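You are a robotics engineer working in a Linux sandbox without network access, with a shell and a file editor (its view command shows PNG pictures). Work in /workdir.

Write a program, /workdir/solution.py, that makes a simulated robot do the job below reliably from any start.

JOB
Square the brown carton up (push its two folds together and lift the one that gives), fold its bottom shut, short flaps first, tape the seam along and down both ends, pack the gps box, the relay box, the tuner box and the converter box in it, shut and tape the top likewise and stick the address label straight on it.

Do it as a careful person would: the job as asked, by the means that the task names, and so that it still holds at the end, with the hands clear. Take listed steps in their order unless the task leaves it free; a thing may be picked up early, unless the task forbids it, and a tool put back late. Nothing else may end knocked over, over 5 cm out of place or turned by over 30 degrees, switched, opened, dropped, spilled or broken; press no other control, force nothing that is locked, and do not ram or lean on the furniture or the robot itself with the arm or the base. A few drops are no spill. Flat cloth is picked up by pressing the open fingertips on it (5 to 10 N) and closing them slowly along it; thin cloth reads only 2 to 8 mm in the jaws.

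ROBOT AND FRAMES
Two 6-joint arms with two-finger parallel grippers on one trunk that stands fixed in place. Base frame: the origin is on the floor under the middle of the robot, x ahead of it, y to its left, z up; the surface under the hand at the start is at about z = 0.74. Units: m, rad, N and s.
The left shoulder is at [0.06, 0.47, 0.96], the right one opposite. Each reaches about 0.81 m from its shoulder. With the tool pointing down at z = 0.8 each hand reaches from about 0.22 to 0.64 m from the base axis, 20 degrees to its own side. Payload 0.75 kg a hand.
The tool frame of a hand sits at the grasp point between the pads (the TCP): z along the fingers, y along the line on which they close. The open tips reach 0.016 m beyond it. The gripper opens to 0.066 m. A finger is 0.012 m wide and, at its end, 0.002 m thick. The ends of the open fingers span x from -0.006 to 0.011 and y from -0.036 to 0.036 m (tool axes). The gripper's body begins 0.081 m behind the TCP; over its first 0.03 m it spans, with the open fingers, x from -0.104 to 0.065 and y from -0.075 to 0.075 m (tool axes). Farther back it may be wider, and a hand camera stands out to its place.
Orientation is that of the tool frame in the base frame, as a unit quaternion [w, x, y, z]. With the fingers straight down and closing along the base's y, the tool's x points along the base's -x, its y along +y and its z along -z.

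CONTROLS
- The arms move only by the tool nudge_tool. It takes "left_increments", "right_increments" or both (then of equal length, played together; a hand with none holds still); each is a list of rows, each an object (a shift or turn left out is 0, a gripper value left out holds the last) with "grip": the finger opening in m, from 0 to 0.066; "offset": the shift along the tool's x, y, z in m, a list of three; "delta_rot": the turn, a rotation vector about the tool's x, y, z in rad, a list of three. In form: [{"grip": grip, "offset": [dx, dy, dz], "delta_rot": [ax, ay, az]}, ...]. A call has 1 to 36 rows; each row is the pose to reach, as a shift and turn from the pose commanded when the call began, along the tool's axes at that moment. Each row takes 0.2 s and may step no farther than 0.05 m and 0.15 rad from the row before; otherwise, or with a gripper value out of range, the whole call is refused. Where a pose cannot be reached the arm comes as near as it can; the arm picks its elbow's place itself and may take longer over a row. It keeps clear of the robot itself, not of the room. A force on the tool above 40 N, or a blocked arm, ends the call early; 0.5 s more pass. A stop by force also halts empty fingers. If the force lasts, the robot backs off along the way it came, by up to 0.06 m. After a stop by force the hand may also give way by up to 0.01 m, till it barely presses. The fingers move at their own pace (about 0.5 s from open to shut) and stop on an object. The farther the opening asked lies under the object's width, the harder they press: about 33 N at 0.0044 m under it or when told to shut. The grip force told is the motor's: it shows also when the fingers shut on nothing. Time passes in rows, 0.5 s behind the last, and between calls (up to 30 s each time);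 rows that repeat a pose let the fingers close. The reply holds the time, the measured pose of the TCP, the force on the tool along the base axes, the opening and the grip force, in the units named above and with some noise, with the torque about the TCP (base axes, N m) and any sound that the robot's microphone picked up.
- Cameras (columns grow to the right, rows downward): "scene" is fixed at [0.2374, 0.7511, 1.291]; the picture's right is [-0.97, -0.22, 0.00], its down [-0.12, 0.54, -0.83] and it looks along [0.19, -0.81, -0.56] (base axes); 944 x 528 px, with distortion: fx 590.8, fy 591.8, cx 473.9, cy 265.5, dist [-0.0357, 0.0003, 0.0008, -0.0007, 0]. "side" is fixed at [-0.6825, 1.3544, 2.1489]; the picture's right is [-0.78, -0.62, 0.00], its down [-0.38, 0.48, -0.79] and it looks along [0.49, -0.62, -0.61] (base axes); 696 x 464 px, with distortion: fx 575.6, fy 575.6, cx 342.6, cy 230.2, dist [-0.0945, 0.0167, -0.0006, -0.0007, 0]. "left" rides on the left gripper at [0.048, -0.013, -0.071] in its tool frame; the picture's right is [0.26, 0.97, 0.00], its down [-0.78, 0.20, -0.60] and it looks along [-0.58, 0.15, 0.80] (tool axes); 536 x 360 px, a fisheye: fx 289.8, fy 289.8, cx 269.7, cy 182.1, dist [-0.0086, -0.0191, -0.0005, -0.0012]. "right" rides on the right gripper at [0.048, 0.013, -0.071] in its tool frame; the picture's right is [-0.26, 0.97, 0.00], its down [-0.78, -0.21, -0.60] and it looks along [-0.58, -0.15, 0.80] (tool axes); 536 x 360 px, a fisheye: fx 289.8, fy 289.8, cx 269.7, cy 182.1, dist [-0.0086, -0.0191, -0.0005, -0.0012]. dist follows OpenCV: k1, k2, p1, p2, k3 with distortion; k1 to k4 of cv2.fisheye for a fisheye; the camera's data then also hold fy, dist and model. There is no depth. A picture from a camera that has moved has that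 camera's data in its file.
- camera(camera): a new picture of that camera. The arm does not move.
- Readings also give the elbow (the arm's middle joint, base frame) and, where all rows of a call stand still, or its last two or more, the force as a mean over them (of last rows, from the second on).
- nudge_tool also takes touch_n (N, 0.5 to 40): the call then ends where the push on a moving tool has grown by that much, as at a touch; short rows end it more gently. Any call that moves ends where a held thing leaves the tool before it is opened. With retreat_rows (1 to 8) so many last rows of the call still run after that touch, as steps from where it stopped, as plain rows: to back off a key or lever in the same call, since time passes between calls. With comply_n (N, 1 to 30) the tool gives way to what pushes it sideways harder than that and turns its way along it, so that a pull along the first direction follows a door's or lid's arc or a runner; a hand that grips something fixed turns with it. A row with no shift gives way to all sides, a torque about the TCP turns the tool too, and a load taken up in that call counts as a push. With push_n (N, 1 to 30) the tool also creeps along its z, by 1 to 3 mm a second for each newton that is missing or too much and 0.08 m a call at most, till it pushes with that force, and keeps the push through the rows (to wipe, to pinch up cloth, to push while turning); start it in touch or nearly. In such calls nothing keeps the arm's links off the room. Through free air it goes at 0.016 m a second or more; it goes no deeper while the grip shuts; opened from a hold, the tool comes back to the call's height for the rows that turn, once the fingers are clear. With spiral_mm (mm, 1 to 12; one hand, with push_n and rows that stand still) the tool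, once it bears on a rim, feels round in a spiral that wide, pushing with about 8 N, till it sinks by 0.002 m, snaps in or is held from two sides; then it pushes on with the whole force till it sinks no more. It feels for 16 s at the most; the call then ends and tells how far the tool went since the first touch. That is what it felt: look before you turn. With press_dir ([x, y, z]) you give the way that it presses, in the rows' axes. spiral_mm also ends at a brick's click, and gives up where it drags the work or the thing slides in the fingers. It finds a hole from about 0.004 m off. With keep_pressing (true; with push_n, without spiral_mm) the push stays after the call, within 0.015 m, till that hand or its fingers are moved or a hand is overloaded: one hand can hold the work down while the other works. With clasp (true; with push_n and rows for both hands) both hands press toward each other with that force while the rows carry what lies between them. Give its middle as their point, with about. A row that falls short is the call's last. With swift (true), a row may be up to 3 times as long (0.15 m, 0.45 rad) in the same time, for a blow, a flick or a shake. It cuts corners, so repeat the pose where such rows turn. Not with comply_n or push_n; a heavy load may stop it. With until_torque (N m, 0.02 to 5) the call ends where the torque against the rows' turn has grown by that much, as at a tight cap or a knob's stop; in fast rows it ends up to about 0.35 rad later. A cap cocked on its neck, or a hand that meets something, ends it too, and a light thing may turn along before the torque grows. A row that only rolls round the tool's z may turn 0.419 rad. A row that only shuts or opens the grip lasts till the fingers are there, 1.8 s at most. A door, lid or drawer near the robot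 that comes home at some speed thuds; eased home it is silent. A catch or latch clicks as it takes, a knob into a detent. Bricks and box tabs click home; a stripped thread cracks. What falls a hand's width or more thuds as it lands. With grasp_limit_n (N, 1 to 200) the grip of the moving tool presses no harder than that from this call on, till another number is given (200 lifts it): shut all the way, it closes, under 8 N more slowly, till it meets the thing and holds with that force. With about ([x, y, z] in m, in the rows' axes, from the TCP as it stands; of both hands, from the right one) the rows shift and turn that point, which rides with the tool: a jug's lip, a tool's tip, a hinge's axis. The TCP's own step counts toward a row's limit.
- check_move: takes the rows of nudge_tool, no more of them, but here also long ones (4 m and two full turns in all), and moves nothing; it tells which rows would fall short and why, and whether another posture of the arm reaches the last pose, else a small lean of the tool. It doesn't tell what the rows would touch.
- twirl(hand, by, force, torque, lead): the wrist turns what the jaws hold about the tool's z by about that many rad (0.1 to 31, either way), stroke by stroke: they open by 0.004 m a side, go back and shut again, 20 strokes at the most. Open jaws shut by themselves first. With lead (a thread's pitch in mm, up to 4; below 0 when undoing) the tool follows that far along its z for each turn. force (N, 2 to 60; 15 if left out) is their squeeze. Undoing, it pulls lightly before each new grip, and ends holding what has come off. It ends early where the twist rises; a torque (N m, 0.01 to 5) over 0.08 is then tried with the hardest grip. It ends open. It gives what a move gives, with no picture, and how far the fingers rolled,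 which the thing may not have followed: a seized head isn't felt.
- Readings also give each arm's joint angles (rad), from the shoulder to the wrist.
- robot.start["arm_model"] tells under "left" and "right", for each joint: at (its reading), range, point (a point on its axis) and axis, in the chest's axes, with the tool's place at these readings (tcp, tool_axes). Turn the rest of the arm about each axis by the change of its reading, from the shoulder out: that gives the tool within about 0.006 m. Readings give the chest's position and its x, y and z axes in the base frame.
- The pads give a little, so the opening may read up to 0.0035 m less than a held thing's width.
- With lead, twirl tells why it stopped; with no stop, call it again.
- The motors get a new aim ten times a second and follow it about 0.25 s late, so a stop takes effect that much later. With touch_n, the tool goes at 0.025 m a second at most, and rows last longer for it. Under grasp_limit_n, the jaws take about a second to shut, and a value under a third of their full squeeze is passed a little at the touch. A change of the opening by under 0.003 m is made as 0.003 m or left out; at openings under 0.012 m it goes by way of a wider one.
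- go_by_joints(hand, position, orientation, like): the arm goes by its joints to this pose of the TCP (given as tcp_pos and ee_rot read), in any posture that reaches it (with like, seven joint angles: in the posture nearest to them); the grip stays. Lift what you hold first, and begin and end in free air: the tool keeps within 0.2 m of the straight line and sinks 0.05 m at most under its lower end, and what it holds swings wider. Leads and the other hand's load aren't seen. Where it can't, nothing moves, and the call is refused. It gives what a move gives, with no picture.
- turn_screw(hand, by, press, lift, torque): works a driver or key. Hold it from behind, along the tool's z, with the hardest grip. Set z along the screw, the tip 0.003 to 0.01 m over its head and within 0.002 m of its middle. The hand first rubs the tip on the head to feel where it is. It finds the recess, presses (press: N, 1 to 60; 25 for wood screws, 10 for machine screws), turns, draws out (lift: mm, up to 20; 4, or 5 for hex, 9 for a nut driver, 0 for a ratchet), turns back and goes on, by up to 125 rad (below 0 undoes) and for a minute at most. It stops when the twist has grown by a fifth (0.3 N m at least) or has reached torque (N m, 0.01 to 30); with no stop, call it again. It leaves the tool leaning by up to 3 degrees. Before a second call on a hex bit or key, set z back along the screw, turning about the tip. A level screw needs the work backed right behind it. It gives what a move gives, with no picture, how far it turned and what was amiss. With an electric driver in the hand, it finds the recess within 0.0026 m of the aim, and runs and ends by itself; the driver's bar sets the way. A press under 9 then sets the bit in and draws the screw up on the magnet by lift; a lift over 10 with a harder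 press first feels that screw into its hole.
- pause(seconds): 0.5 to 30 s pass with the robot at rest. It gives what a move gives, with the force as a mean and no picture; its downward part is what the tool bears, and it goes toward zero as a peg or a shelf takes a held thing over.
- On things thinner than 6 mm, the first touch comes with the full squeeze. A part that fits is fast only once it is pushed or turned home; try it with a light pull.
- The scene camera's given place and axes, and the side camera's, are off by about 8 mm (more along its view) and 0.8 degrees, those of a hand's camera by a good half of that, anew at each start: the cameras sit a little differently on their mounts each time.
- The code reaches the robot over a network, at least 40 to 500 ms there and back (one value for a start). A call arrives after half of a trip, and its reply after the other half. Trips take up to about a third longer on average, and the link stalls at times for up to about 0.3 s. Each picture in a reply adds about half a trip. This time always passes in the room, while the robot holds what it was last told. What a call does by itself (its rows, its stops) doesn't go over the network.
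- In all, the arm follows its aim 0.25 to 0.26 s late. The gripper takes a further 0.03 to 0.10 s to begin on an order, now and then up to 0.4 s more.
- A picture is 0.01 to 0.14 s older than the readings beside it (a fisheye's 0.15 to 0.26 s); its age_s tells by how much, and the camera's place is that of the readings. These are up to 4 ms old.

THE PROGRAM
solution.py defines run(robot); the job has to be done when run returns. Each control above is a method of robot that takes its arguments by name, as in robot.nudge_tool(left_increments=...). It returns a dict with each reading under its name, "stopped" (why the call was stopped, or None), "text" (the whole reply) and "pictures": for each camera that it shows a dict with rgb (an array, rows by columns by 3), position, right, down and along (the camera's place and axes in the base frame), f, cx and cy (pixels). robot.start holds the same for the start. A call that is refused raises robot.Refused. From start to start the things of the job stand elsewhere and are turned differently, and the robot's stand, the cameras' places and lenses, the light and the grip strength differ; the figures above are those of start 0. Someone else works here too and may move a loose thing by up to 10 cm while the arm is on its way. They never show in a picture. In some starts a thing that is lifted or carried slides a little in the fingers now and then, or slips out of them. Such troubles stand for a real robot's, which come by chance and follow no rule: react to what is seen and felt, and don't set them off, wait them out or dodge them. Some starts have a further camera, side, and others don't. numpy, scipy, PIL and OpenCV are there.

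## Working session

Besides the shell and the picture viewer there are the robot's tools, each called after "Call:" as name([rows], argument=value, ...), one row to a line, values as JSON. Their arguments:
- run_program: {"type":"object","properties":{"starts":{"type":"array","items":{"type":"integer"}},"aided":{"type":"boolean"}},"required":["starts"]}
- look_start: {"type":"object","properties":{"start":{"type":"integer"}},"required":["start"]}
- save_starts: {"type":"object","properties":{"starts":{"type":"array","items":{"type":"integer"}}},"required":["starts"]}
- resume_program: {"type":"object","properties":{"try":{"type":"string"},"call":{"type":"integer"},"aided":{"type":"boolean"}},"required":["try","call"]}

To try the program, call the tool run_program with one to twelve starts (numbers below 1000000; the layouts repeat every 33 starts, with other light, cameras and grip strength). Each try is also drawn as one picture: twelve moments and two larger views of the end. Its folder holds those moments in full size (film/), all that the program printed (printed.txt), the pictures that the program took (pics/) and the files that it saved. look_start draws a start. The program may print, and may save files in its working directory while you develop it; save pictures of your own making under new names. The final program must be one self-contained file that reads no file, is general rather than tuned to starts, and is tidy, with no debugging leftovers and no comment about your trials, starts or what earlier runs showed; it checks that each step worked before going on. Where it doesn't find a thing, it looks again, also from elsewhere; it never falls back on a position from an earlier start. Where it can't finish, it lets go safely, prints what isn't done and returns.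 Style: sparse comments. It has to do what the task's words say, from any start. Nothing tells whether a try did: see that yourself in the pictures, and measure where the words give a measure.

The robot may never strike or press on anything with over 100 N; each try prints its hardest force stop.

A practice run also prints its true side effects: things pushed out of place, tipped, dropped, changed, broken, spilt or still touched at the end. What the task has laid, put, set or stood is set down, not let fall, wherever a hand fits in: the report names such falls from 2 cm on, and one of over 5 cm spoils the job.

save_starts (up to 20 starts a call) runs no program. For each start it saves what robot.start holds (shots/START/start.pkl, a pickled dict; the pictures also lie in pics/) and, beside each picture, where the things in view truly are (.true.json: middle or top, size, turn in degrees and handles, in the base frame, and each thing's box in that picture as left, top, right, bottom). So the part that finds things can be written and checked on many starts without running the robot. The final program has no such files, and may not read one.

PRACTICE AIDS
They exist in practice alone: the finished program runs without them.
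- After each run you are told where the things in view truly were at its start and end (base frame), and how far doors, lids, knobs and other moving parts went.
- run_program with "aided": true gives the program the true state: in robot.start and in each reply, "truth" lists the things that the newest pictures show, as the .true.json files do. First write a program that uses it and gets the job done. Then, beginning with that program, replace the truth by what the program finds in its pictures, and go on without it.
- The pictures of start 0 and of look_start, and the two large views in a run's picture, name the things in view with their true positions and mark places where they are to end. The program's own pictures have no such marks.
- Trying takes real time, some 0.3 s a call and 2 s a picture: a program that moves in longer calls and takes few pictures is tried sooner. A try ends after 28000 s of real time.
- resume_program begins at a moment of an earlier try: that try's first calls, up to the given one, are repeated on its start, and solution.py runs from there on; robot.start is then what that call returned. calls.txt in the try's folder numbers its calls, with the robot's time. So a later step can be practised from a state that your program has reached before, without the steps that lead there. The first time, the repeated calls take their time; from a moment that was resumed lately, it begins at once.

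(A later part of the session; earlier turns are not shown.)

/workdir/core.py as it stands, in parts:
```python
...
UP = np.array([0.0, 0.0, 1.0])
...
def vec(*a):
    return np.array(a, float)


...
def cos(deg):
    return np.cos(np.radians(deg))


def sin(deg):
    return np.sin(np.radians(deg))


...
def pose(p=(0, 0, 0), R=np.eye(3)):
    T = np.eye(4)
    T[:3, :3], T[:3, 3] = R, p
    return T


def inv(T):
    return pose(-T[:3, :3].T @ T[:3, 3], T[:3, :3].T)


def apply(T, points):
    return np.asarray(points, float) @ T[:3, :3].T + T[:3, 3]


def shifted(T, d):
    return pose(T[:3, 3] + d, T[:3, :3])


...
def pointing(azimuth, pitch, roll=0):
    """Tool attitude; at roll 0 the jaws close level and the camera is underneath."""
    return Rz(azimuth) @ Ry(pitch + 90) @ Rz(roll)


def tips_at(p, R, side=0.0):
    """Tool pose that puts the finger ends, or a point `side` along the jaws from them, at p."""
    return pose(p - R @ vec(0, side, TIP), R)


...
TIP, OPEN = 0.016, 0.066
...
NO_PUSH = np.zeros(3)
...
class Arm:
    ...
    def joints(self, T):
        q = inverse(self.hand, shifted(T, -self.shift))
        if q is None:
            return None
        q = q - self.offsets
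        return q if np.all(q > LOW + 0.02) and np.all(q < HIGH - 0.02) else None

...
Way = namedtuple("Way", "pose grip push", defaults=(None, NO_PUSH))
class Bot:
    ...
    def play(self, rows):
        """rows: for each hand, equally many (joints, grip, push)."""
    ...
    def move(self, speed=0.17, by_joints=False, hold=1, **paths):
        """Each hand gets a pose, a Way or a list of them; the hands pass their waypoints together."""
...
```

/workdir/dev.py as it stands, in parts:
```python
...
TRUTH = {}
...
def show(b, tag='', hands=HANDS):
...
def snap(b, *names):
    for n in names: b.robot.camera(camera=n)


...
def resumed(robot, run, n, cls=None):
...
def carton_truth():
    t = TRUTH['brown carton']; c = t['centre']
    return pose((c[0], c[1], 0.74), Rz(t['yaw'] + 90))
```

```bash
cd /workdir && head -26 runs/035*/printed.txt | cut -c1-170
```

```text
close up [12 t17] l lag[ 0 -2 -2] F[-5  5 13] r lag[-2  0 -1] F[-5 -7  3] | lw=2 [0.411, 0.061, 0.742] y-88.0 t0
y0 -0.24596955291983102
table [13 t18] l lag[-1 -1 -3] F[-2  2  8] r lag[-1  0 -2] F[-2 -1 10] | lw=2 [0.412, 0.06, 0.742] y-89.0 t0
z 0.7466250050682964 0.7418515802070597
c 0.0085 0.008322058130108556 [ 0.0022 -0.2518  0.0102]
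preload [19 t25] l lag[-1 -1 -3] F[-3  4 11] r lag[-6 13  5] F[ 3 -3 -3] | lw=2 [0.412, 0.06, 0.742] y-89.0 t0
0.008067051607383635 [-0.0026 -0.2458  0.0099]
push 7 [20 t27] l lag[-1 -1 -2] F[-4  4 12] r lag[2 1 2] F[-2 -7  0] | lw=2 [0.412, 0.06, 0.742] y-89.0 t0
push 7 [21 t28] l lag[-1 -1 -2] F[-3  3 10] r lag[  7 -15  -1] F[ 0  0 -2] | lw=2 [0.412, 0.06, 0.742] y-89.0 t0
push 11 [22 t30] l lag[-1 -1 -2] F[-4  3 10] r lag[ 11 -24  -2] F[ 0  0 -2] | lw=2 [0.412, 0.06, 0.742] y-89.0 t0
push 15 [23 t31] l lag[-1 -1 -2] F[-3  2 10] r lag[ 15 -32  -5] F[ 1  1 -3] | lw=2 [0.412, 0.06, 0.742] y-89.0 t0
push 19 [24 t32] l lag[-1 -1 -2] F[-3  2 11] r lag[ 21 -41  -6] F[ 0  2 -2] | lw=2 [0.412, 0.06, 0.742] y-89.0 t0
push 23 [25 t34] l lag[-1 -1 -2] F[-3  3 11] r lag[ 25 -50  -8] F[ 0  0 -3] | lw=2 [0.412, 0.06, 0.742] y-89.0 t0
down [26 t37] l lag[-1 -1 -2] F[-2  2  9] r lag[  4 -11  -5] F[-1  0  6] | lw=2 [0.412, 0.06, 0.742] y-89.0 t0
table [27 t38] l lag[-1 -1 -2] F[-5  6 15] r lag[  0  -4 -14] F[-12 -10  27] | lw=2 [0.415, 0.06, 0.742] y-87.0 t0
z 0.746163206795071 0.753641405231465
c 0.007 0.007824375044508391 [ 0.0054 -0.2373  0.0215]
preload [33 t45] l lag[-1 -1 -2] F[-3  3 12] r lag[-2  0  1] F[ 3  2 -3] | lw=2 [0.416, 0.06, 0.742] y-87.0 t0
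0.009079628440649357 [-0.007  -0.2208  0.0227]
push 7 [34 t47] l lag[-1 -1 -2] F[-3  4 12] r lag[  7 -14  -1] F[ 0 -1 -2] | lw=2 [0.416, 0.06, 0.742] y-87.0 t0
push 7 [35 t49] l lag[-1 -1 -2] F[-4  3 12] r lag[  8 -15   0] F[ 0  1 -3] | lw=2 [0.416, 0.06, 0.742] y-87.0 t0
push 11 [36 t50] l lag[-1 -1 -2] F[-4  3 12] r lag[ 13 -25  -3] F[-1  0 -2] | lw=2 [0.416, 0.06, 0.742] y-87.0 t0
push 15 [37 t51] l lag[-1 -1 -2] F[-4  3 12] r lag[ 20 -33  -4] F[ 0  0 -2] | lw=2 [0.416, 0.06, 0.742] y-87.0 t0
push 19 [38 t53] l lag[-1 -1 -2] F[-3  3 13] r lag[ 24 -40  -6] F[ 1  0 -2] | lw=2 [0.416, 0.06, 0.742] y-87.0 t0
push 23 [39 t54] l lag[-1 -1 -2] F[-4  3 11] r lag[ 30 -49  -7] F[ 0  0 -2] | lw=2 [0.416, 0.06, 0.742] y-87.0 t0
down [40 t57] l lag[-1 -1 -2] F[-4  4 12] r lag[  7 -13  -2] F[2 0 1] | lw=2 [0.416, 0.06, 0.742] y-87.0 t0
```

```bash
cd /workdir && cat > e5.py <<'EOF'
@safe
def run(robot):
    b = resumed(robot, '029', 8); snap(b, 'scene')
    C = carton_truth()
    b.move(left=Way(shifted(b.left.goal, UP * 0.05), 0), right=Way(C @ tips_at(vec(0, -0.24, 0.04), pointing(90, 85)), 0))
    b.move(speed=0.04, right=Way(C @ tips_at(vec(0, -0.24, 0.010), pointing(90, 85)), push=-UP * 10)); show(b, 'seesaw'); print(apply(b.right.at, (0, 0, TIP)))
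    b.move(right=C @ tips_at(vec(0, -0.26, 0.15), pointing(90, 85)))
    P = vec(0.575, 0.12, 0.74)
    for roll, ps in ((0, (50, 60, 70, 80, 90, 100, 110, 120)), (90, (50, 70, 90, 110))):
        for p in ps:
            R = pointing(-34, p, roll)
            if b.left.joints(tips_at(P + UP * 0.02, R)) is None: print('no', p); continue
            b.move(left=tips_at(P + UP * 0.02, R))
            b.move(speed=0.04, left=Way(tips_at(P, R), push=-UP * 6)); T = b.left.at
            print(roll, p, (T[2, 3] * 1000 - 740).round(2), T[2, :3], b.left.force.round())
            b.move(left=tips_at(P + UP * 0.02, R), hold=0)
EOF
./mk e5.py; python3 dry.py 029 8 | grep -v lag | head -15
```

```text
[ 0.4055 -0.1992  0.7342]
DRY near singular left [ 0.5951  0.8245  1.4718 -0.0401  0.1631 -0.0021]
DRY near singular left [ 0.5951  0.8245  1.4718 -0.0401  0.1631 -0.0021]
DRY near singular left [ 0.5951  0.8364  1.4719 -0.0412  0.1565 -0.0009]
DRY near singular left [ 0.5951  0.8483  1.4719 -0.0425  0.1501  0.0004]
DRY near singular left [ 0.5951  0.8603  1.4717 -0.0439  0.1438  0.0018]
DRY near singular left [ 0.5951  0.8724  1.4713 -0.0454  0.1377  0.0034]
DRY near singular left [ 0.5951  0.8846  1.4706 -0.0471  0.1316  0.0051]
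DRY near singular left [ 0.5951  0.8846  1.4706 -0.0471  0.1316  0.0051]
0 50 -2.58 [-0.6234 -0.0004 -0.7819] [0. 0. 0.]
DRY near singular left [ 0.5951  0.8454  1.4796 -0.043   0.1498  0.0002]
DRY near singular left [ 0.5951  0.8253  1.487  -0.0395  0.1603 -0.0039]
DRY near singular left [ 0.5951  0.8055  1.4878 -0.0365  0.1711 -0.0075]
0 60 -0.89 [-0.4791 -0.0001 -0.8777] [0. 0. 0.]
0 70 0.37 [-0.3207 -0.0008 -0.9472] [0. 0. 0.]
```

Call:
resume_program(try="029_start34", call=8, aided=true)

```text
start 34: the program ran to its end; ended at 48 s after 22 calls; force stops 0; side effects: none; picture: runs/036_start34/film.png
truly, at the start (base frame, m): brown carton middle [0.462, 0.041, 0.742], turned -86.0 degrees; gps box middle [0.508, 0.296, 0.76], turned 106.0 degrees; brown carton inside top [0.418, 0.038, 0.818], turned -86.0 degrees; relay box middle [0.475, 0.381, 0.757], turned 106.0 degrees; tuner box middle [0.39, 0.26, 0.756], turned 106.0 degrees; converter box middle [0.358, 0.347, 0.762], turned 106.0 degrees; address label middle [0.334, -0.519, 0.815], turned -104.0 degrees; brown carton back bottom flap middle [0.385, -0.115, 0.751], turned to 0.0 degrees (shut 90.0, open 0.0); brown carton front bottom flap middle [0.373, 0.034, 0.742], turned to 0.0 degrees (shut 90.0, open 0.0); brown carton left bottom flap middle [0.375, 0.07, 0.748], turned to 0.0 degrees (shut 90.0, open 0.0); brown carton right bottom flap middle [0.392, -0.15, 0.744], turned to -0.0 degrees (shut 90.0, open 0.0); black order tray middle [0.43, 0.321, 0.747], turned 106.0 degrees; brown carton back wall middle [0.474, -0.108, 0.751], turned to 178.0 degrees (shut 90.0, open 0.0); brown carton left wall middle [0.459, 0.076, 0.748], turned to 2.0 degrees (shut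 90.0, open 0.0); brown carton left top flap middle [0.544, 0.083, 0.748], turned to 0.0 degrees (shut 90.0, open 0.0); brown carton back top flap middle [0.562, -0.101, 0.751], turned to 0.0 degrees (shut 90.0, open 0.0)
truly, at the end (base frame, m): brown carton middle [0.412, 0.049, 0.742], turned -89.0 degrees; gps box middle [0.508, 0.296, 0.76], turned 106.0 degrees; brown carton inside top [0.368, 0.048, 0.818], turned -89.0 degrees; relay box middle [0.475, 0.381, 0.757], turned 106.0 degrees; tuner box middle [0.39, 0.26, 0.756], turned 106.0 degrees; converter box middle [0.358, 0.347, 0.762], turned 106.0 degrees; address label middle [0.334, -0.519, 0.815], turned -104.0 degrees; brown carton left top flap middle [0.497, 0.085, 0.748], turned to 0.0 degrees (shut 90.0, open 0.0); brown carton front top flap middle [0.501, 0.05, 0.742], turned to 0.0 degrees (shut 90.0, open 0.0); brown carton left wall middle [0.412, 0.084, 0.748], turned to 2.0 degrees (shut 90.0, open 0.0); red tape gun middle [0.431, -0.304, 0.769], turned -2.0 degrees; carton leaflet middle [0.74, 0.08, 0.873], turned -95.0 degrees; brown carton right wall middle [0.414, -0.137, 0.744], turned to 2.0 degrees (shut 90.0, open 0.0); brown carton back wall middle [0.414, -0.101, 0.751], turned to 178.0 degrees (shut 90.0, open 0.0); brown carton right top flap middle [0.499, -0.135, 0.744], turned to 0.0 degrees (shut 90.0, open 0.0); brown carton right bottom flap middle [0.329, -0.137, 0.744], turned to 0.1 degrees (shut 90.0, open 0.0)
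truly, parts that move: brown carton back bottom flap turns from 90 (shut) to 0 (open) degrees: 0 at the start, 0 to 0 on the way, 0 at the end; brown carton front bottom flap turns from 90 (shut) to 0 (open) degrees: 0 at the start, 0 to 0.1 on the way, 0.1 at the end; brown carton left bottom flap turns from 90 (shut) to 0 (open) degrees: 0 at the start, 0 to 0 on the way, 0 at the end; brown carton right bottom flap turns from 90 (shut) to 0 (open) degrees: -0 at the start, -0 to 0.1 on the way, 0.1 at the end; brown carton back wall turns from 90 (shut) to 0 (open) degrees: 178 at the start, 178 to 178 on the way, 178 at the end; brown carton left wall turns from 90 (shut) to 0 (open) degrees: 2 at the start, 2 to 2 on the way, 2 at the end; brown carton left top flap turns from 90 (shut) to 0 (open) degrees: 0 at the start, 0 to 0 on the way, 0 at the end; brown carton back top flap turns from 90 (shut) to 0 (open) degrees: 0 at the start, 0 to 0 on the way, 0 at the end
seesaw [11 t15] l lag[0 0 3] F[ 0  1 -3] r lag[3 5 2] F[-4 -5 21] | lw=2 [0.411, 0.049, 0.746] y-89.0 t2
[ 0.4123 -0.1961  0.7481]
0 50 19.76 [-0.6449  0.0012 -0.7642] [-17.  11.  23.]
0 60 19.66 [-0.4985 -0.0002 -0.8669] [-16.  12.  23.]
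0 70 20.55 [-0.3419 -0.0009 -0.9398] [-13.   9.  21.]
0 80 18.16 [-0.1671 -0.0027 -0.9859] [-8.  4. 21.]
no 90
no 100
no 110
no 120
90 50 14.3 [ 0.0018  0.6442 -0.7649] [-16.   9.  20.]
90 70 16.32 [-0.0004  0.34   -0.9404] [-11.   7.  16.]
no 90
no 110
```

```bash
cd /workdir
cat > e4.py <<'EOF'
CORNER = vec(0.0105, 0, TIP)
def edge(p, R): return pose(p - R @ CORNER, R)
def cp(T): return apply(T, CORNER)
def cz(a): return cp(a.at)[2]
def creep(b, h, z):
    a = b.arm[h]
    for _ in range(7):
        e = z - cz(a)
        if e < 0.0003: break
        b.move(speed=0.03, **{h: shifted(a.goal, UP * min(0.8 * e, 0.004))})
@safe
def run(robot):
    b = resumed(robot, '029', 8); snap(b, 'scene')
    PL = 73; R = b.right
    C = carton_truth(); Y = C[:3, 1]
    def L(y, z): return C @ edge(vec(0, y, z), pointing(-90, PL, 180))
    def Rt(y, z): return C @ edge(vec(0.005, y, z), pointing(90, 83, 180))
    b.move(left=shifted(b.left.goal, UP * 0.05), right=shifted(b.right.goal, UP * 0.05))
    b.move(by_joints=True, left=Way(L(0.116, 0.08), 0), right=Way(Rt(-0.266, 0.08), 0))
    b.move(left=L(0.116, 0.02), right=Rt(-0.266, 0.02))
    b.move(speed=0.04, left=Way(L(0.116, 0.004), push=-UP * 6), right=Rt(-0.266, 0.005)); show(b, 'down')
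    b.move(speed=0.03, right=Way(Rt(-0.25, 0.005), push=Y * 4)); show(b, 'close up')
    y0 = apply(inv(C), cp(R.at))[1]; print('y0', y0)
    for c in (0.0072, 0.0057, 0.0087):
        b.move(speed=0.04, right=[Rt(y0 - 0.004, 0.006), Way(Rt(y0 - 0.004, 0.001), push=-UP * 3)]); show(b, 'table')
        z0 = cz(R); print('z', cz(b.left), z0)
        b.move(speed=0.03, right=shifted(R.goal, UP * (c + z0 - cp(R.goal)[2] - 0.003)))
        creep(b, 'right', z0 + c); print('c', c, cz(R) - z0, apply(inv(C), cp(R.at)))
        b.play({'right': [(R.aim + vec(0.05 * t, 0, 0, 0, 0, 0), None, NO_PUSH) for t in (0.2, 0.4, 0.6, 0.8, 1, 1)]}); show(b, 'preload'); print(cz(R) - z0, apply(inv(C), cp(R.at)))
        G = R.at
        for up, f in ((0.0, 7), (0.03, 7), (0.03, 11), (0.03, 15), (0.03, 19), (0.03, 23)):
            b.move(speed=0.04, hold=2, right=Way(shifted(G, UP * up + Y * up * 0.05), push=Y * f)); show(b, 'push %d' % f)
            if TRUTH['brown carton left wall']['now'] > 5: return
            if norm(R.lag) > 0.012: return
        b.move(speed=0.05, right=[Way(shifted(G, UP * 0.03), push=Y * 5), Way(G, push=Y * 5)]); show(b, 'down')
EOF
./mk e4.py; python3 dry.py 029 8 | grep -v lag | head -5
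```

```text
y0 -0.23942422894654172
z 0.7323232908333663 0.7356000774759001
c 0.0072 0.014198055130110299 [ 0.0082 -0.2404  0.0098]
0.014198055130110299 [-0.0058 -0.2223  0.0098]
```

Call:
resume_program(try="029_start34", call=8, aided=true)

```text
start 34: the program ran to its end; ended at 36 s after 15 calls; force stops 0; side effects: pc carton is still touched; pc carton left is still touched; picture: runs/037_start34/film.png
truly, at the start (base frame, m): brown carton middle [0.462, 0.041, 0.742], turned -86.0 degrees; gps box middle [0.508, 0.296, 0.76], turned 106.0 degrees; brown carton inside top [0.418, 0.038, 0.818], turned -86.0 degrees; relay box middle [0.475, 0.381, 0.757], turned 106.0 degrees; tuner box middle [0.39, 0.26, 0.756], turned 106.0 degrees; converter box middle [0.358, 0.347, 0.762], turned 106.0 degrees; address label middle [0.334, -0.519, 0.815], turned -104.0 degrees; brown carton back bottom flap middle [0.385, -0.115, 0.751], turned to 0.0 degrees (shut 90.0, open 0.0); brown carton front bottom flap middle [0.373, 0.034, 0.742], turned to 0.0 degrees (shut 90.0, open 0.0); brown carton left bottom flap middle [0.375, 0.07, 0.748], turned to 0.0 degrees (shut 90.0, open 0.0); brown carton right bottom flap middle [0.392, -0.15, 0.744], turned to -0.0 degrees (shut 90.0, open 0.0); black order tray middle [0.43, 0.321, 0.747], turned 106.0 degrees; brown carton back wall middle [0.474, -0.108, 0.751], turned to 178.0 degrees (shut 90.0, open 0.0); brown carton left wall middle [0.459, 0.076, 0.748], turned to 2.0 degrees (shut 90.0, open 0.0); brown carton left top flap middle [0.544, 0.083, 0.748], turned to 0.0 degrees (shut 90.0, open 0.0); brown carton back top flap middle [0.562, -0.101, 0.751], turned to 0.0 degrees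 (shut 90.0, open 0.0)
truly, at the end (base frame, m): brown carton middle [0.411, 0.061, 0.742], turned -89.0 degrees; gps box middle [0.508, 0.296, 0.76], turned 106.0 degrees; brown carton inside top [0.366, 0.06, 0.818], turned -89.0 degrees; relay box middle [0.475, 0.381, 0.757], turned 106.0 degrees; tuner box middle [0.39, 0.26, 0.756], turned 106.0 degrees; converter box middle [0.358, 0.347, 0.762], turned 106.0 degrees; address label middle [0.334, -0.519, 0.815], turned -104.0 degrees; brown carton left wall middle [0.41, 0.096, 0.748], turned to 2.0 degrees (shut 90.0, open 0.0); brown carton back wall middle [0.414, -0.089, 0.751], turned to 178.0 degrees (shut 90.0, open 0.0); brown carton left bottom flap middle [0.325, 0.094, 0.748], turned to 0.0 degrees (shut 90.0, open 0.0); red tape gun middle [0.431, -0.305, 0.769], turned -2.0 degrees; brown carton left top flap middle [0.495, 0.098, 0.748], turned to 0.0 degrees (shut 90.0, open 0.0); brown carton back bottom flap middle [0.325, -0.091, 0.751], turned to 0.0 degrees (shut 90.0, open 0.0); black order tray middle [0.43, 0.321, 0.747], turned 106.0 degrees; brown carton back top flap middle [0.503, -0.087, 0.751], turned to 0.0 degrees (shut 90.0, open 0.0); brown carton front bottom flap middle [0.322, 0.059, 0.742], turned to 0.1 degrees (shut 90.0, open 0.0)
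truly, parts that move: brown carton back bottom flap turns from 90 (shut) to 0 (open) degrees: 0 at the start, 0 to 0 on the way, 0 at the end; brown carton front bottom flap turns from 90 (shut) to 0 (open) degrees: 0 at the start, 0 to 0.1 on the way, 0.1 at the end; brown carton left bottom flap turns from 90 (shut) to 0 (open) degrees: 0 at the start, 0 to 0 on the way, 0 at the end; brown carton right bottom flap turns from 90 (shut) to 0 (open) degrees: -0 at the start, -0 to -0 on the way, -0 at the end; brown carton back wall turns from 90 (shut) to 0 (open) degrees: 178 at the start, 178 to 178 on the way, 178 at the end; brown carton left wall turns from 90 (shut) to 0 (open) degrees: 2 at the start, 2 to 2 on the way, 2 at the end; brown carton left top flap turns from 90 (shut) to 0 (open) degrees: 0 at the start, 0 to 0 on the way, 0 at the end; brown carton back top flap turns from 90 (shut) to 0 (open) degrees: 0 at the start, 0 to 0 on the way, 0 at the end
down [13 t22] l lag[ 2 -1 -1] F[-9  9 22] r lag[ 0 -3 -3] F[0 2 4] | lw=2 [0.411, 0.049, 0.742] y-89.0 t0
close up [14 t24] l lag[ 3 -2 -1] F[-8  8 24] r lag[-1 -3  0] F[-3 -6  1] | lw=2 [0.41, 0.061, 0.742] y-89.0 t0
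y0 -0.24730577253474553
table [15 t25] l lag[ 2 -2 -1] F[-7  7 22] r lag[-1 -2  0] F[-1 -1  8] | lw=2 [0.41, 0.061, 0.742] y-89.0 t0
z 0.7450997490836745 0.7415168495129129
c 0.0072 0.007506096585814359 [ 0.0048 -0.2505  0.009 ]
preload [21 t32] l lag[ 2 -2 -2] F[-8  6 20] r lag[-10  13   2] F[ 3 -3 -2] | lw=2 [0.411, 0.061, 0.742] y-89.0 t0
0.008153847209077525 [ 0.0017 -0.2467  0.0097]
push 7 [22 t34] l lag[ 2 -2 -2] F[-8  7 21] r lag[1 0 0] F[-4 -9  2] | lw=2 [0.411, 0.061, 0.742] y-89.0 t0
push 7 [23 t36] l lag[ 1 -2 -1] F[-6  5 18] r lag[  6 -17  -1] F[ 1  0 -3] | lw=2 [0.411, 0.061, 0.742] y-89.0 t0
```

```bash
cd /workdir && sed -i 's/for c in (0.0072, 0.0057, 0.0087):/for c in (0.005, 0.0035, 0.0062):/; s/Way(L(0.116, 0.004), push=-UP \* 6)/Way(L(0.116, 0.005), push=-UP * 3)/' e4.py && ./mk e4.py
```

```text
(no output)
```

Call:
resume_program(try="029_start34", call=8, aided=true)

```text
start 34: the program ran to its end; ended at 37 s after 15 calls; force stops 0; side effects: pc carton is still touched; pc carton right is still touched; pc carton back is still touched; pc carton left is still touched; picture: runs/038_start34/film.png
truly, at the start (base frame, m): brown carton middle [0.462, 0.041, 0.742], turned -86.0 degrees; gps box middle [0.508, 0.296, 0.76], turned 106.0 degrees; brown carton inside top [0.418, 0.038, 0.818], turned -86.0 degrees; relay box middle [0.475, 0.381, 0.757], turned 106.0 degrees; tuner box middle [0.39, 0.26, 0.756], turned 106.0 degrees; converter box middle [0.358, 0.347, 0.762], turned 106.0 degrees; address label middle [0.334, -0.519, 0.815], turned -104.0 degrees; brown carton back bottom flap middle [0.385, -0.115, 0.751], turned to 0.0 degrees (shut 90.0, open 0.0); brown carton front bottom flap middle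 [0.373, 0.034, 0.742], turned to 0.0 degrees (shut 90.0, open 0.0); brown carton left bottom flap middle [0.375, 0.07, 0.748], turned to 0.0 degrees (shut 90.0, open 0.0); brown carton right bottom flap middle [0.392, -0.15, 0.744], turned to -0.0 degrees (shut 90.0, open 0.0); black order tray middle [0.43, 0.321, 0.747], turned 106.0 degrees; brown carton back wall middle [0.474, -0.108, 0.751], turned to 178.0 degrees (shut 90.0, open 0.0); brown carton left wall middle [0.459, 0.076, 0.748], turned to 2.0 degrees (shut 90.0, open 0.0); brown carton left top flap middle [0.544, 0.083, 0.748], turned to 0.0 degrees (shut 90.0, open 0.0); brown carton back top flap middle [0.562, -0.101, 0.751], turned to 0.0 degrees (shut 90.0, open 0.0)
truly, at the end (base frame, m): brown carton middle [0.412, 0.064, 0.742], turned -89.0 degrees; gps box middle [0.508, 0.296, 0.76], turned 106.0 degrees; brown carton inside top [0.367, 0.063, 0.818], turned -89.0 degrees; relay box middle [0.475, 0.381, 0.757], turned 106.0 degrees; tuner box middle [0.39, 0.26, 0.756], turned 106.0 degrees; converter box middle [0.358, 0.347, 0.762], turned 106.0 degrees; address label middle [0.334, -0.519, 0.815], turned -104.0 degrees; brown carton left wall middle [0.411, 0.101, 0.763], turned to 13.1 degrees (shut 90.0, open 0.0); red tape gun middle [0.431, -0.305, 0.769], turned -2.0 degrees; brown carton left bottom flap middle [0.326, 0.1, 0.763], turned to 0.0 degrees (shut 90.0, open 0.0); brown carton back wall middle [0.414, -0.083, 0.78], turned to 166.9 degrees (shut 90.0, open 0.0); brown carton left top flap middle [0.496, 0.102, 0.763], turned to 0.0 degrees (shut 90.0, open 0.0); brown carton right bottom flap middle [0.329, -0.121, 0.759], turned to 0.0 degrees (shut 90.0, open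 0.0); black order tray middle [0.43, 0.321, 0.747], turned 106.0 degrees; brown carton back top flap middle [0.503, -0.081, 0.78], turned to 0.0 degrees (shut 90.0, open 0.0); brown carton back bottom flap middle [0.325, -0.084, 0.78], turned to 0.0 degrees (shut 90.0, open 0.0)
truly, parts that move: brown carton back bottom flap turns from 90 (shut) to 0 (open) degrees: 0 at the start, 0 to 0 on the way, 0 at the end; brown carton front bottom flap turns from 90 (shut) to 0 (open) degrees: 0 at the start, 0 to 0.1 on the way, 0.1 at the end; brown carton left bottom flap turns from 90 (shut) to 0 (open) degrees: 0 at the start, 0 to 0 on the way, 0 at the end; brown carton right bottom flap turns from 90 (shut) to 0 (open) degrees: -0 at the start, -0 to -0 on the way, 0 at the end; brown carton back wall turns from 90 (shut) to 0 (open) degrees: 178 at the start, 166.9 to 178 on the way, 166.9 at the end; brown carton left wall turns from 90 (shut) to 0 (open) degrees: 2 at the start, 2 to 13.1 on the way, 13.1 at the end; brown carton left top flap turns from 90 (shut) to 0 (open) degrees: 0 at the start, 0 to 0 on the way, 0 at the end; brown carton back top flap turns from 90 (shut) to 0 (open) degrees: 0 at the start, 0 to 0 on the way, 0 at the end
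down [13 t22] l lag[ 0 -2  0] F[-3  4 13] r lag[-1 -3 -3] F[0 2 4] | lw=2 [0.411, 0.049, 0.742] y-89.0 t0
close up [14 t24] l lag[ 0 -2  0] F[-5  5 12] r lag[-1 -2 -1] F[-3 -6  1] | lw=2 [0.41, 0.061, 0.742] y-89.0 t0
y0 -0.24757833016086794
table [15 t25] l lag[-1 -1 -1] F[-3  4 11] r lag[-1 -1  0] F[-1 -1  7] | lw=2 [0.41, 0.061, 0.742] y-89.0 t0
z 0.7458837037119604 0.7413051772100903
c 0.005 0.005512330677642008 [ 0.0042 -0.2509  0.0068]
preload [19 t30] l lag[ 0 -2  0] F[-5  4 14] r lag[-9 13  2] F[ 3 -4 -2] | lw=2 [0.41, 0.061, 0.742] y-89.0 t0
0.005376309151884251 [ 0.001  -0.2473  0.0067]
push 7 [20 t32] l lag[-1 -2  0] F[-4  5 14] r lag[0 0 0] F[-2 -9  1] | lw=2 [0.41, 0.061, 0.742] y-89.0 t0
push 7 [21 t34] l lag[-1 -2  0] F[-5  5 13] r lag[-1  0  2] F[ 0 -7 -3] | lw=2 [0.411, 0.061, 0.749] y-89.0 t4
push 11 [22 t35] l lag[-2 -3 -1] F[-3  4 13] r lag[-2 -2 -1] F[ 3 -8 -2] | lw=2 [0.412, 0.062, 0.75] y-89.0 t4
push 15 [23 t37] l lag[-4 -5 -1] F[-3  6 15] r lag[ 0 -5 -1] F[  2 -12  -2] | lw=13 [0.412, 0.064, 0.742] y-89.0 t0
```

```bash
cd /workdir
sed -i 's/for c in (0.005, 0.0035, 0.0062):/for c in (0.0005, 0.002, 0.0035):/' e4.py && ./mk e4.py
```

```text
(no output)
```

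Call:
resume_program(try="029_start34", call=8, aided=true)

```text
start 34: the program ran to its end; ended at 38 s after 16 calls; force stops 0; side effects: pc carton is still touched; pc carton right is still touched; pc carton back is still touched; pc carton left is still touched; picture: runs/039_start34/film.png
truly, at the start (base frame, m): brown carton middle [0.462, 0.041, 0.742], turned -86.0 degrees; gps box middle [0.508, 0.296, 0.76], turned 106.0 degrees; brown carton inside top [0.418, 0.038, 0.818], turned -86.0 degrees; relay box middle [0.475, 0.381, 0.757], turned 106.0 degrees; tuner box middle [0.39, 0.26, 0.756], turned 106.0 degrees; converter box middle [0.358, 0.347, 0.762], turned 106.0 degrees; address label middle [0.334, -0.519, 0.815], turned -104.0 degrees; brown carton back bottom flap middle [0.385, -0.115, 0.751], turned to 0.0 degrees (shut 90.0, open 0.0); brown carton front bottom flap middle [0.373, 0.034, 0.742], turned to 0.0 degrees (shut 90.0, open 0.0); brown carton left bottom flap middle [0.375, 0.07, 0.748], turned to 0.0 degrees (shut 90.0, open 0.0); brown carton right bottom flap middle [0.392, -0.15, 0.744], turned to -0.0 degrees (shut 90.0, open 0.0); black order tray middle [0.43, 0.321, 0.747], turned 106.0 degrees; brown carton back wall middle [0.474, -0.108, 0.751], turned to 178.0 degrees (shut 90.0, open 0.0); brown carton left wall middle [0.459, 0.076, 0.748], turned to 2.0 degrees (shut 90.0, open 0.0); brown carton left top flap middle [0.544, 0.083, 0.748], turned to 0.0 degrees (shut 90.0, open 0.0); brown carton back top flap middle [0.562, -0.101, 0.751], turned to 0.0 degrees (shut 90.0, open 0.0)
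truly, at the end (base frame, m): brown carton middle [0.415, 0.07, 0.751], turned -90.0 degrees; gps box middle [0.508, 0.296, 0.76], turned 106.0 degrees; brown carton inside top [0.371, 0.077, 0.828], turned -90.0 degrees; relay box middle [0.475, 0.381, 0.757], turned 106.0 degrees; tuner box middle [0.39, 0.26, 0.756], turned 106.0 degrees; converter box middle [0.358, 0.347, 0.762], turned 106.0 degrees; address label middle [0.334, -0.519, 0.815], turned -104.0 degrees; brown carton left wall middle [0.416, 0.106, 0.755], turned to 2.1 degrees (shut 90.0, open 0.0); red tape gun middle [0.431, -0.305, 0.769], turned -2.0 degrees; brown carton left bottom flap middle [0.331, 0.106, 0.755], turned to 0.0 degrees (shut 90.0, open 0.0); brown carton back wall middle [0.415, -0.078, 0.773], turned to 177.9 degrees (shut 90.0, open 0.0); brown carton left top flap middle [0.5, 0.105, 0.755], turned to 0.0 degrees (shut 90.0, open 0.0); black order tray middle [0.43, 0.321, 0.747], turned 106.0 degrees; brown carton back top flap middle [0.503, -0.079, 0.773], turned to 0.0 degrees (shut 90.0, open 0.0); brown carton front bottom flap middle [0.327, 0.071, 0.751], turned to 0.1 degrees (shut 90.0, open 0.0); brown carton back bottom flap middle [0.326, -0.078, 0.773], turned to 0.0 degrees (shut 90.0, open 0.0)
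truly, parts that move: brown carton back bottom flap turns from 90 (shut) to 0 (open) degrees: 0 at the start, 0 to 0 on the way, 0 at the end; brown carton front bottom flap turns from 90 (shut) to 0 (open) degrees: 0 at the start, 0 to 0.1 on the way, 0.1 at the end; brown carton left bottom flap turns from 90 (shut) to 0 (open) degrees: 0 at the start, 0 to 0 on the way, 0 at the end; brown carton right bottom flap turns from 90 (shut) to 0 (open) degrees: -0 at the start, -0 to -0 on the way, -0 at the end; brown carton back wall turns from 90 (shut) to 0 (open) degrees: 178 at the start, 177.9 to 178 on the way, 177.9 at the end; brown carton left wall turns from 90 (shut) to 0 (open) degrees: 2 at the start, 2 to 2.1 on the way, 2.1 at the end; brown carton left top flap turns from 90 (shut) to 0 (open) degrees: 0 at the start, 0 to 0 on the way, 0 at the end; brown carton back top flap turns from 90 (shut) to 0 (open) degrees: 0 at the start, 0 to 0 on the way, 0 at the end
down [13 t22] l lag[ 2 -2  0] F[-7  6 15] r lag[-1 -3 -3] F[0 2 3] | lw=2 [0.411, 0.049, 0.742] y-89.0 t0
close up [14 t24] l lag[ 2 -2  0] F[-7  6 17] r lag[ 0 -2 -1] F[-3 -6  1] | lw=2 [0.41, 0.061, 0.742] y-89.0 t0
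y0 -0.24768957882130968
table [15 t25] l lag[ 1 -1 -1] F[-4  3 11] r lag[-1 -2  0] F[-2 -2 10] | lw=2 [0.411, 0.06, 0.742] y-89.0 t0
z 0.7456279036480242 0.7412537630787089
c 0.0005 0.00047263406214048675 [ 0.0059 -0.2497  0.0017]
preload [18 t29] l lag[ 1 -1 -1] F[-4  4 13] r lag[-14  16  -2] F[ 1 -8 11] | lw=2 [0.411, 0.06, 0.742] y-89.0 t0
0.00019606035574915026 [ 0.0057 -0.2502  0.0014]
push 7 [19 t31] l lag[ 0 -1 -1] F[-6  4 14] r lag[-1 -2 -2] F[-1 -7 -1] | lw=2 [0.412, 0.06, 0.742] y-89.0 t0
push 7 [20 t33] l lag[ 0 -1 -1] F[-5  4 13] r lag[ 0 -2  2] F[ 0 -6 -3] | lw=2 [0.411, 0.061, 0.75] y-89.0 t4
push 11 [21 t34] l lag[ 0 -1 -1] F[-4  5 14] r lag[ 0 -3  1] F[ 2 -8 -2] | lw=2 [0.412, 0.061, 0.75] y-89.0 t5
push 15 [22 t36] l lag[-1 -3 -1] F[-4  6 14] r lag[ 0 -4  0] F[  1 -11  -2] | lw=2 [0.412, 0.062, 0.751] y-89.0 t5
push 19 [23 t37] l lag[-4 -7  0] F[-5  8 17] r lag[ 1 -9 -1] F[  1 -14  -2] | lw=2 [0.414, 0.066, 0.751] y-90.0 t5
push 23 [24 t38] l lag[ -7 -11   0] F[-5  9 17] r lag[  3 -12  -2] F[  0 -18  -1] | lw=2 [0.415, 0.07, 0.751] y-90.0 t5
```

```bash
cd /workdir && cat > e4.py <<'EOF'
CORNER = vec(0.0105, 0, TIP)
def edge(p, R): return pose(p - R @ CORNER, R)
def cp(T): return apply(T, CORNER)
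def cz(a): return cp(a.at)[2]
def creep(b, h, z):
    a = b.arm[h]
    for _ in range(7):
        e = z - cz(a)
        if e < 0.0005: break
        b.move(speed=0.03, **{h: shifted(a.goal, UP * min(0.8 * e, 0.004))})
def square(b):
    R = b.right
    C = carton_truth(); Y = C[:3, 1]
    def L(y, z, p=73): return C @ edge(vec(0, y, z), pointing(-90, p, 180))
    def Rt(y, z, p=83): return C @ edge(vec(0.005, y, z), pointing(90, p, 180))
    b.move(left=shifted(b.left.goal, UP * 0.05), right=shifted(b.right.goal, UP * 0.05))
    b.move(by_joints=True, left=Way(L(0.116, 0.08), 0), right=Way(Rt(-0.266, 0.08), 0))
    b.move(left=L(0.116, 0.02), right=Rt(-0.266, 0.02))
    b.move(speed=0.04, left=Way(L(0.116, 0.005), push=-UP * 4), right=Rt(-0.266, 0.005)); show(b, 'down')
    b.move(speed=0.03, right=Way(Rt(-0.25, 0.005), push=Y * 4)); show(b, 'close up')
    y0 = apply(inv(C), cp(R.at))[1]
    c = 0.0045
    b.move(speed=0.04, right=[Rt(y0 - 0.004, 0.006), Way(Rt(y0 - 0.004, 0.001), push=-UP * 3)]); show(b, 'table')
    z0 = cz(R)
    b.move(speed=0.03, right=shifted(R.goal, UP * (c + z0 - cp(R.goal)[2] - 0.003)))
    creep(b, 'right', z0 + c)
    b.play({'right': [(R.aim + vec(0.05 * t, 0, 0, 0, 0, 0), None, NO_PUSH) for t in (0.2, 0.4, 0.6, 0.8, 1, 1)]}); show(b, 'preload'); print(cz(R) - z0)
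    _, y0, z0 = apply(inv(C), cp(R.at))
    def arc(a, s=0, p=83, f=5):
        return Way(Rt(y0 + 0.15 * (1 - cos(a)) - s, z0 + 0.15 * sin(a) - 0.005 + 0.003 * min(a / 45, 1), p), push=(Y * cos(a) - UP * sin(a)) * f)
    GL = b.left.goal
    b.move(speed=0.04, right=[Way(R.at, push=Y * 7), Way(arc(15).pose, push=Y * 8)])
    b.move(speed=0.04, hold=3, right=Way(arc(15).pose, push=Y * 22), left=Way(GL, push=-UP * 4 - Y * 8)); show(b, 'push')
    b.move(speed=0.06, right=[arc(20, f=7), arc(30), arc(40), arc(50)], left=Way(GL, push=-UP * 3)); show(b, 'arc50')
    s = 0.09
    b.move(speed=0.06, right=[arc(50), arc(55, s, 75)], left=[L(0.116, 0.008), L(0.116 - s, 0.008)]); show(b, 'shift')
    b.move(left=[L(0.15 - s, 0.03), L(0.26 - s, 0.2)]); show(b, 'left away')
    b.move(speed=0.06, right=[arc(70, s, 75, 6), arc(80, s, 75, 6), arc(90, s, 75, 6)]); show(b, 'arc90')
    b.move(speed=0.06, right=[arc(105, s, 75, 5), arc(120, s, 75, 3)]); show(b, 'arc120')
    b.move(speed=0.06, right=[arc(135, s, 75, 0), arc(150, s, 75, 0)]); show(b, 'arc150'); snap(b, 'scene')
    b.move(speed=0.08, right=[arc(135, s, 75, 0), shifted(arc(120, s, 75, 0).pose, UP * 0.005), shifted(arc(100, s, 75, 0).pose, UP * 0.03)]); show(b, 'off'); snap(b, 'scene')
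@safe
def run(robot):
    b = resumed(robot, '029', 8); snap(b, 'scene')
    square(b)
EOF
./mk e4.py; python3 dry.py 029 8 | grep -v lag | head -5
```

```text
0.011445211433170899
```

Call:
resume_program(try="029_start34", call=8, aided=true)

```text
start 34: the program ran to its end; ended at 55 s after 22 calls; force stops 0; side effects: none; picture: runs/040_start34/film.png
truly, at the start (base frame, m): brown carton middle [0.462, 0.041, 0.742], turned -86.0 degrees; gps box middle [0.508, 0.296, 0.76], turned 106.0 degrees; brown carton inside top [0.418, 0.038, 0.818], turned -86.0 degrees; relay box middle [0.475, 0.381, 0.757], turned 106.0 degrees; tuner box middle [0.39, 0.26, 0.756], turned 106.0 degrees; converter box middle [0.358, 0.347, 0.762], turned 106.0 degrees; address label middle [0.334, -0.519, 0.815], turned -104.0 degrees; brown carton back bottom flap middle [0.385, -0.115, 0.751], turned to 0.0 degrees (shut 90.0, open 0.0); brown carton front bottom flap middle [0.373, 0.034, 0.742], turned to 0.0 degrees (shut 90.0, open 0.0); brown carton left bottom flap middle [0.375, 0.07, 0.748], turned to 0.0 degrees (shut 90.0, open 0.0); brown carton right bottom flap middle [0.392, -0.15, 0.744], turned to -0.0 degrees (shut 90.0, open 0.0); black order tray middle [0.43, 0.321, 0.747], turned 106.0 degrees; brown carton back wall middle [0.474, -0.108, 0.751], turned to 178.0 degrees (shut 90.0, open 0.0); brown carton left wall middle [0.459, 0.076, 0.748], turned to 2.0 degrees (shut 90.0, open 0.0); brown carton left top flap middle [0.544, 0.083, 0.748], turned to 0.0 degrees (shut 90.0, open 0.0); brown carton back top flap middle [0.562, -0.101, 0.751], turned to 0.0 degrees (shut 90.0, open 0.0)
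truly, at the end (base frame, m): brown carton middle [0.414, 0.002, 0.743], turned -86.0 degrees; gps box middle [0.508, 0.296, 0.76], turned 106.0 degrees; brown carton inside top [0.369, -0.001, 0.819], turned -86.0 degrees; relay box middle [0.475, 0.381, 0.757], turned 106.0 degrees; tuner box middle [0.39, 0.26, 0.756], turned 106.0 degrees; converter box middle [0.358, 0.347, 0.762], turned 106.0 degrees; address label middle [0.334, -0.519, 0.815], turned -104.0 degrees; brown carton back wall middle [0.423, -0.138, 0.8], turned to 159.6 degrees (shut 90.0, open 0.0); brown carton back bottom flap middle [0.334, -0.144, 0.8], turned to 0.0 degrees (shut 90.0, open 0.0); brown carton back top flap middle [0.511, -0.132, 0.8], turned to 0.0 degrees (shut 90.0, open 0.0); brown carton right bottom flap middle [0.341, -0.184, 0.77], turned to -0.0 degrees (shut 90.0, open 0.0); black order tray middle [0.43, 0.321, 0.747], turned 106.0 degrees; brown carton left wall middle [0.411, 0.042, 0.772], turned to 20.4 degrees (shut 90.0, open 0.0); red tape gun middle [0.431, -0.305, 0.769], turned -2.0 degrees; brown carton front bottom flap middle [0.325, -0.004, 0.743], turned to 0.8 degrees (shut 90.0, open 0.0); brown carton front top flap middle [0.502, 0.007, 0.743], turned to 1.0 degrees (shut 90.0, open 0.0)
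truly, parts that move: brown carton back bottom flap turns from 90 (shut) to 0 (open) degrees: 0 at the start, 0 to 0 on the way, 0 at the end; brown carton front bottom flap turns from 90 (shut) to 0 (open) degrees: 0 at the start, 0 to 0.8 on the way, 0.8 at the end; brown carton left bottom flap turns from 90 (shut) to 0 (open) degrees: 0 at the start, 0 to 0 on the way, 0 at the end; brown carton right bottom flap turns from 90 (shut) to 0 (open) degrees: -0 at the start, -0 to -0 on the way, -0 at the end; brown carton back wall turns from 90 (shut) to 0 (open) degrees: 178 at the start, 127.8 to 178 on the way, 159.6 at the end; brown carton left wall turns from 90 (shut) to 0 (open) degrees: 2 at the start, 2 to 52.2 on the way, 20.4 at the end; brown carton left top flap turns from 90 (shut) to 0 (open) degrees: 0 at the start, 0 to 0 on the way, 0 at the end; brown carton back top flap turns from 90 (shut) to 0 (open) degrees: 0 at the start, 0 to 0 on the way, 0 at the end
down [13 t22] l lag[ 1 -1  0] F[-4  5 14] r lag[-1 -3 -3] F[0 2 4] | lw=2 [0.411, 0.049, 0.742] y-89.0 t0
close up [14 t24] l lag[ 1 -1  0] F[-5  5 17] r lag[ 0 -2 -1] F[-3 -6  1] | lw=2 [0.41, 0.06, 0.742] y-89.0 t0
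table [15 t25] l lag[ 0 -1 -1] F[-2  2 12] r lag[-1 -1  0] F[ 0 -1  8] | lw=2 [0.411, 0.06, 0.742] y-89.0 t0
preload [19 t30] l lag[ 0 -1 -1] F[-4  3 15] r lag[-11  14   2] F[ 4 -4 -3] | lw=2 [0.411, 0.06, 0.742] y-89.0 t0
0.005100368171269354
push [21 t35] l lag[-1 -4  0] F[-5 14 12] r lag[-2 -4 -2] F[  0 -20   1] | lw=16 [0.413, 0.063, 0.742] y-88.0 t0
arc50 [22 t39] l lag[-2 -4 -1] F[-5  5 17] r lag[-1  2  5] F[-2 -5  0] | lw=48 [0.414, 0.062, 0.742] y-88.0 t0
shift [23 t42] l lag[-5 -8  3] F[-4  7  2] r lag[2 1 5] F[ 4 -1  0] | lw=52 [0.419, -0.024, 0.742] y-89.0 t0
left away [24 t44] l lag[ 1 -1  0] F[ 0  0 -2] r lag[ 5 -4  5] F[3 0 0] | lw=20 [0.414, 0.002, 0.743] y-86.0 t0
arc90 [25 t47] l lag[ 0 -1 -1] F[ 2  0 -3] r lag[1 3 7] F[-2 -1  0] | lw=20 [0.414, 0.002, 0.743] y-86.0 t0
arc120 [26 t49] l lag[ 0 -1 -2] F[ 1  0 -2] r lag[-2  5  5] F[-2 -5  0] | lw=20 [0.414, 0.002, 0.743] y-86.0 t0
arc150 [27 t52] l lag[ 0 -1 -2] F[ 1 -1 -2] r lag[0 1 1] F[-4 -3  2] | lw=20 [0.414, 0.002, 0.743] y-86.0 t0
off [29 t55] l lag[-1 -1 -3] F[ 2  1 -1] r lag[0 0 4] F[ 4  5 -1] | lw=20 [0.414, 0.002, 0.743] y-86.0 t0
```

```bash
cd /workdir && python3 - <<'EOF'
s=open('e4.py').read()
a=s.index("    b.move(speed=0.06, right=[arc(20"); e=s.index("    b.move(speed=0.06, right=[arc(105")
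s=s[:a]+'''    b.move(speed=0.06, right=arc(25, f=7), left=Way(L(0.116, 0.007), push=-Y * 6)); show(b, 'arc25')
    s = 0.09
    def stop(a, s, p, up=0.0): return Way(L(0.116 - s - up * cos(a), 0.007 + up * sin(a), p), push=-Y * 7 * (cos(a) + 0.4 * sin(a)))
    b.move(speed=0.06, right=[arc(40, 0.02, 83, 7), arc(52, 0.045, 80, 7), arc(64, 0.07, 77, 7)], left=[stop(40, 0.02, 73), stop(52, 0.045, 73), stop(64, 0.07, 68)]); show(b, 'arc64')
    b.move(speed=0.06, right=[arc(80, s, 75, 8)], left=[stop(80, s, 55, 0.02)]); show(b, 'arc80')
    b.move(left=[L(0.16 - s, 0.06, 55), L(0.26 - s, 0.2, 55)], right=arc(90, s, 75, 8)); show(b, 'left away')
'''+s[e:]
s=s.replace("[arc(105, s, 75, 5), arc(120, s, 75, 3)]","[arc(105, s, 75, 7), arc(120, s, 75, 4)]")
open('e4.py','w').write(s)
s=s.replace("resumed(robot, '029', 8)","resumed(robot, '029', 8)")
EOF
./mk e4.py; python3 dry.py 029 8 | grep -v lag | head -5
```

```text
0.011445211433170899
```

Call:
resume_program(try="029_start34", call=8, aided=true)

```text
start 34: the program ran to its end; ended at 44 s after 19 calls; force stops 0; side effects: none; picture: runs/041_start34/film.png
truly, at the start (base frame, m): brown carton middle [0.462, 0.041, 0.742], turned -86.0 degrees; gps box middle [0.508, 0.296, 0.76], turned 106.0 degrees; brown carton inside top [0.418, 0.038, 0.818], turned -86.0 degrees; relay box middle [0.475, 0.381, 0.757], turned 106.0 degrees; tuner box middle [0.39, 0.26, 0.756], turned 106.0 degrees; converter box middle [0.358, 0.347, 0.762], turned 106.0 degrees; address label middle [0.334, -0.519, 0.815], turned -104.0 degrees; brown carton back bottom flap middle [0.385, -0.115, 0.751], turned to 0.0 degrees (shut 90.0, open 0.0); brown carton front bottom flap middle [0.373, 0.034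, 0.742], turned to 0.0 degrees (shut 90.0, open 0.0); brown carton left bottom flap middle [0.375, 0.07, 0.748], turned to 0.0 degrees (shut 90.0, open 0.0); brown carton right bottom flap middle [0.392, -0.15, 0.744], turned to -0.0 degrees (shut 90.0, open 0.0); black order tray middle [0.43, 0.321, 0.747], turned 106.0 degrees; brown carton back wall middle [0.474, -0.108, 0.751], turned to 178.0 degrees (shut 90.0, open 0.0); brown carton left wall middle [0.459, 0.076, 0.748], turned to 2.0 degrees (shut 90.0, open 0.0); brown carton left top flap middle [0.544, 0.083, 0.748], turned to 0.0 degrees (shut 90.0, open 0.0); brown carton back top flap middle [0.562, -0.101, 0.751], turned to 0.0 degrees (shut 90.0, open 0.0)
truly, at the end (base frame, m): brown carton middle [0.414, 0.053, 0.742], turned -83.0 degrees; gps box middle [0.508, 0.296, 0.76], turned 106.0 degrees; brown carton inside top [0.37, 0.047, 0.819], turned -83.0 degrees; relay box middle [0.475, 0.381, 0.757], turned 106.0 degrees; tuner box middle [0.39, 0.26, 0.756], turned 106.0 degrees; converter box middle [0.358, 0.347, 0.762], turned 106.0 degrees; address label middle [0.334, -0.519, 0.815], turned -104.0 degrees; brown carton left wall middle [0.41, 0.088, 0.748], turned to 2.0 degrees (shut 90.0, open 0.0); brown carton left top flap middle [0.494, 0.098, 0.748], turned to 0.1 degrees (shut 90.0, open 0.0); brown carton left bottom flap middle [0.325, 0.077, 0.748], turned to 0.1 degrees (shut 90.0, open 0.0); black order tray middle [0.43, 0.321, 0.747], turned 106.0 degrees; brown carton front top flap middle [0.502, 0.063, 0.742], turned to -0.1 degrees (shut 90.0, open 0.0); brown carton front bottom flap middle [0.326, 0.042, 0.742], turned to -0.1 degrees (shut 90.0, open 0.0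); red tape gun middle [0.431, -0.305, 0.769], turned -2.0 degrees; brown carton back wall middle [0.432, -0.096, 0.751], turned to 178.0 degrees (shut 90.0, open 0.0); brown carton back bottom flap middle [0.344, -0.107, 0.751], turned to 0.5 degrees (shut 90.0, open 0.0)
truly, parts that move: brown carton back bottom flap turns from 90 (shut) to 0 (open) degrees: 0 at the start, 0 to 0.5 on the way, 0.5 at the end; brown carton front bottom flap turns from 90 (shut) to 0 (open) degrees: 0 at the start, -0.1 to 0.1 on the way, -0.1 at the end; brown carton left bottom flap turns from 90 (shut) to 0 (open) degrees: 0 at the start, 0 to 0.1 on the way, 0.1 at the end; brown carton right bottom flap turns from 90 (shut) to 0 (open) degrees: -0 at the start, -0 to -0 on the way, -0 at the end; brown carton back wall turns from 90 (shut) to 0 (open) degrees: 178 at the start, 177.9 to 178 on the way, 178 at the end; brown carton left wall turns from 90 (shut) to 0 (open) degrees: 2 at the start, 2 to 2.1 on the way, 2 at the end; brown carton left top flap turns from 90 (shut) to 0 (open) degrees: 0 at the start, 0 to 0.1 on the way, 0.1 at the end; brown carton back top flap turns from 90 (shut) to 0 (open) degrees: 0 at the start, 0 to 0 on the way, 0 at the end
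down [13 t22] l lag[ 1 -1  0] F[-4  5 14] r lag[-1 -3 -3] F[0 2 4] | lw=2 [0.411, 0.049, 0.742] y-89.0 t0
close up [14 t24] l lag[ 1 -1  0] F[-5  5 17] r lag[ 0 -2  0] F[-3 -6  0] | lw=2 [0.41, 0.06, 0.742] y-88.0 t0
table [15 t25] l lag[ 0 -1 -1] F[-2  2 12] r lag[-2 -2  0] F[-1 -1  8] | lw=2 [0.411, 0.06, 0.742] y-88.0 t0
preload [19 t30] l lag[ 0 -1 -1] F[-5  3 16] r lag[-10  14   2] F[ 3 -4 -3] | lw=2 [0.411, 0.06, 0.742] y-89.0 t0
0.004041132251925039
push [21 t35] l lag[-1 -4  0] F[-5 14 16] r lag[-3 -1 -1] F[  2 -20   0] | lw=2 [0.413, 0.063, 0.753] y-88.0 t6
arc25 [22 t37] l lag[ 0 -4  2] F[-2  9  0] r lag[-2  6  5] F[ 2 -8 -2] | lw=2 [0.413, 0.065, 0.759] y-88.0 t9
arc64 [23 t40] l lag[-20 -27   1] F[-8 25 12] r lag[-14  33   7] F[  2 -16   5] | lw=2 [0.432, 0.023, 0.781] y-89.0 t20
arc80 [24 t41] l lag[-28 -46  13] F[ 1 24 -9] r lag[-28  55   6] F[ -2 -26   8] | lw=2 [0.443, 0.018, 0.789] y-88.0 t22
EXTRA {'stopped in row 6 (left hand)': 'the arm was blocked (hand on something outside); the commanded pose is now the measured one'}
, s, 75, 8)); show(b, 'left away')
    ~~~~~~^^^^^^^^^^^^^^^^^^^^^^^^^^^^^^^^^^^^^^^^^^^^^^^^^^^^^^^^^^^^^^^^^^^^^^^^^^^^^
  File "solution.py", line 254, in move
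    self.play({h: r[1:] + r[-1:] * hold for h, r in rows.items()})
    ~~~~~~~~~^^^^^^^^^^^^^^^^^^^^^^^^^^^^^^^^^^^^^^^^^^^^^^^^^^^^^
  File "solution.py", line 239, in play
    raise Failed(why)
<run_path>.Failed: stopped in row 6 (left hand): the arm was blocked (hand on something outside); the commanded pose is now the measured one
```

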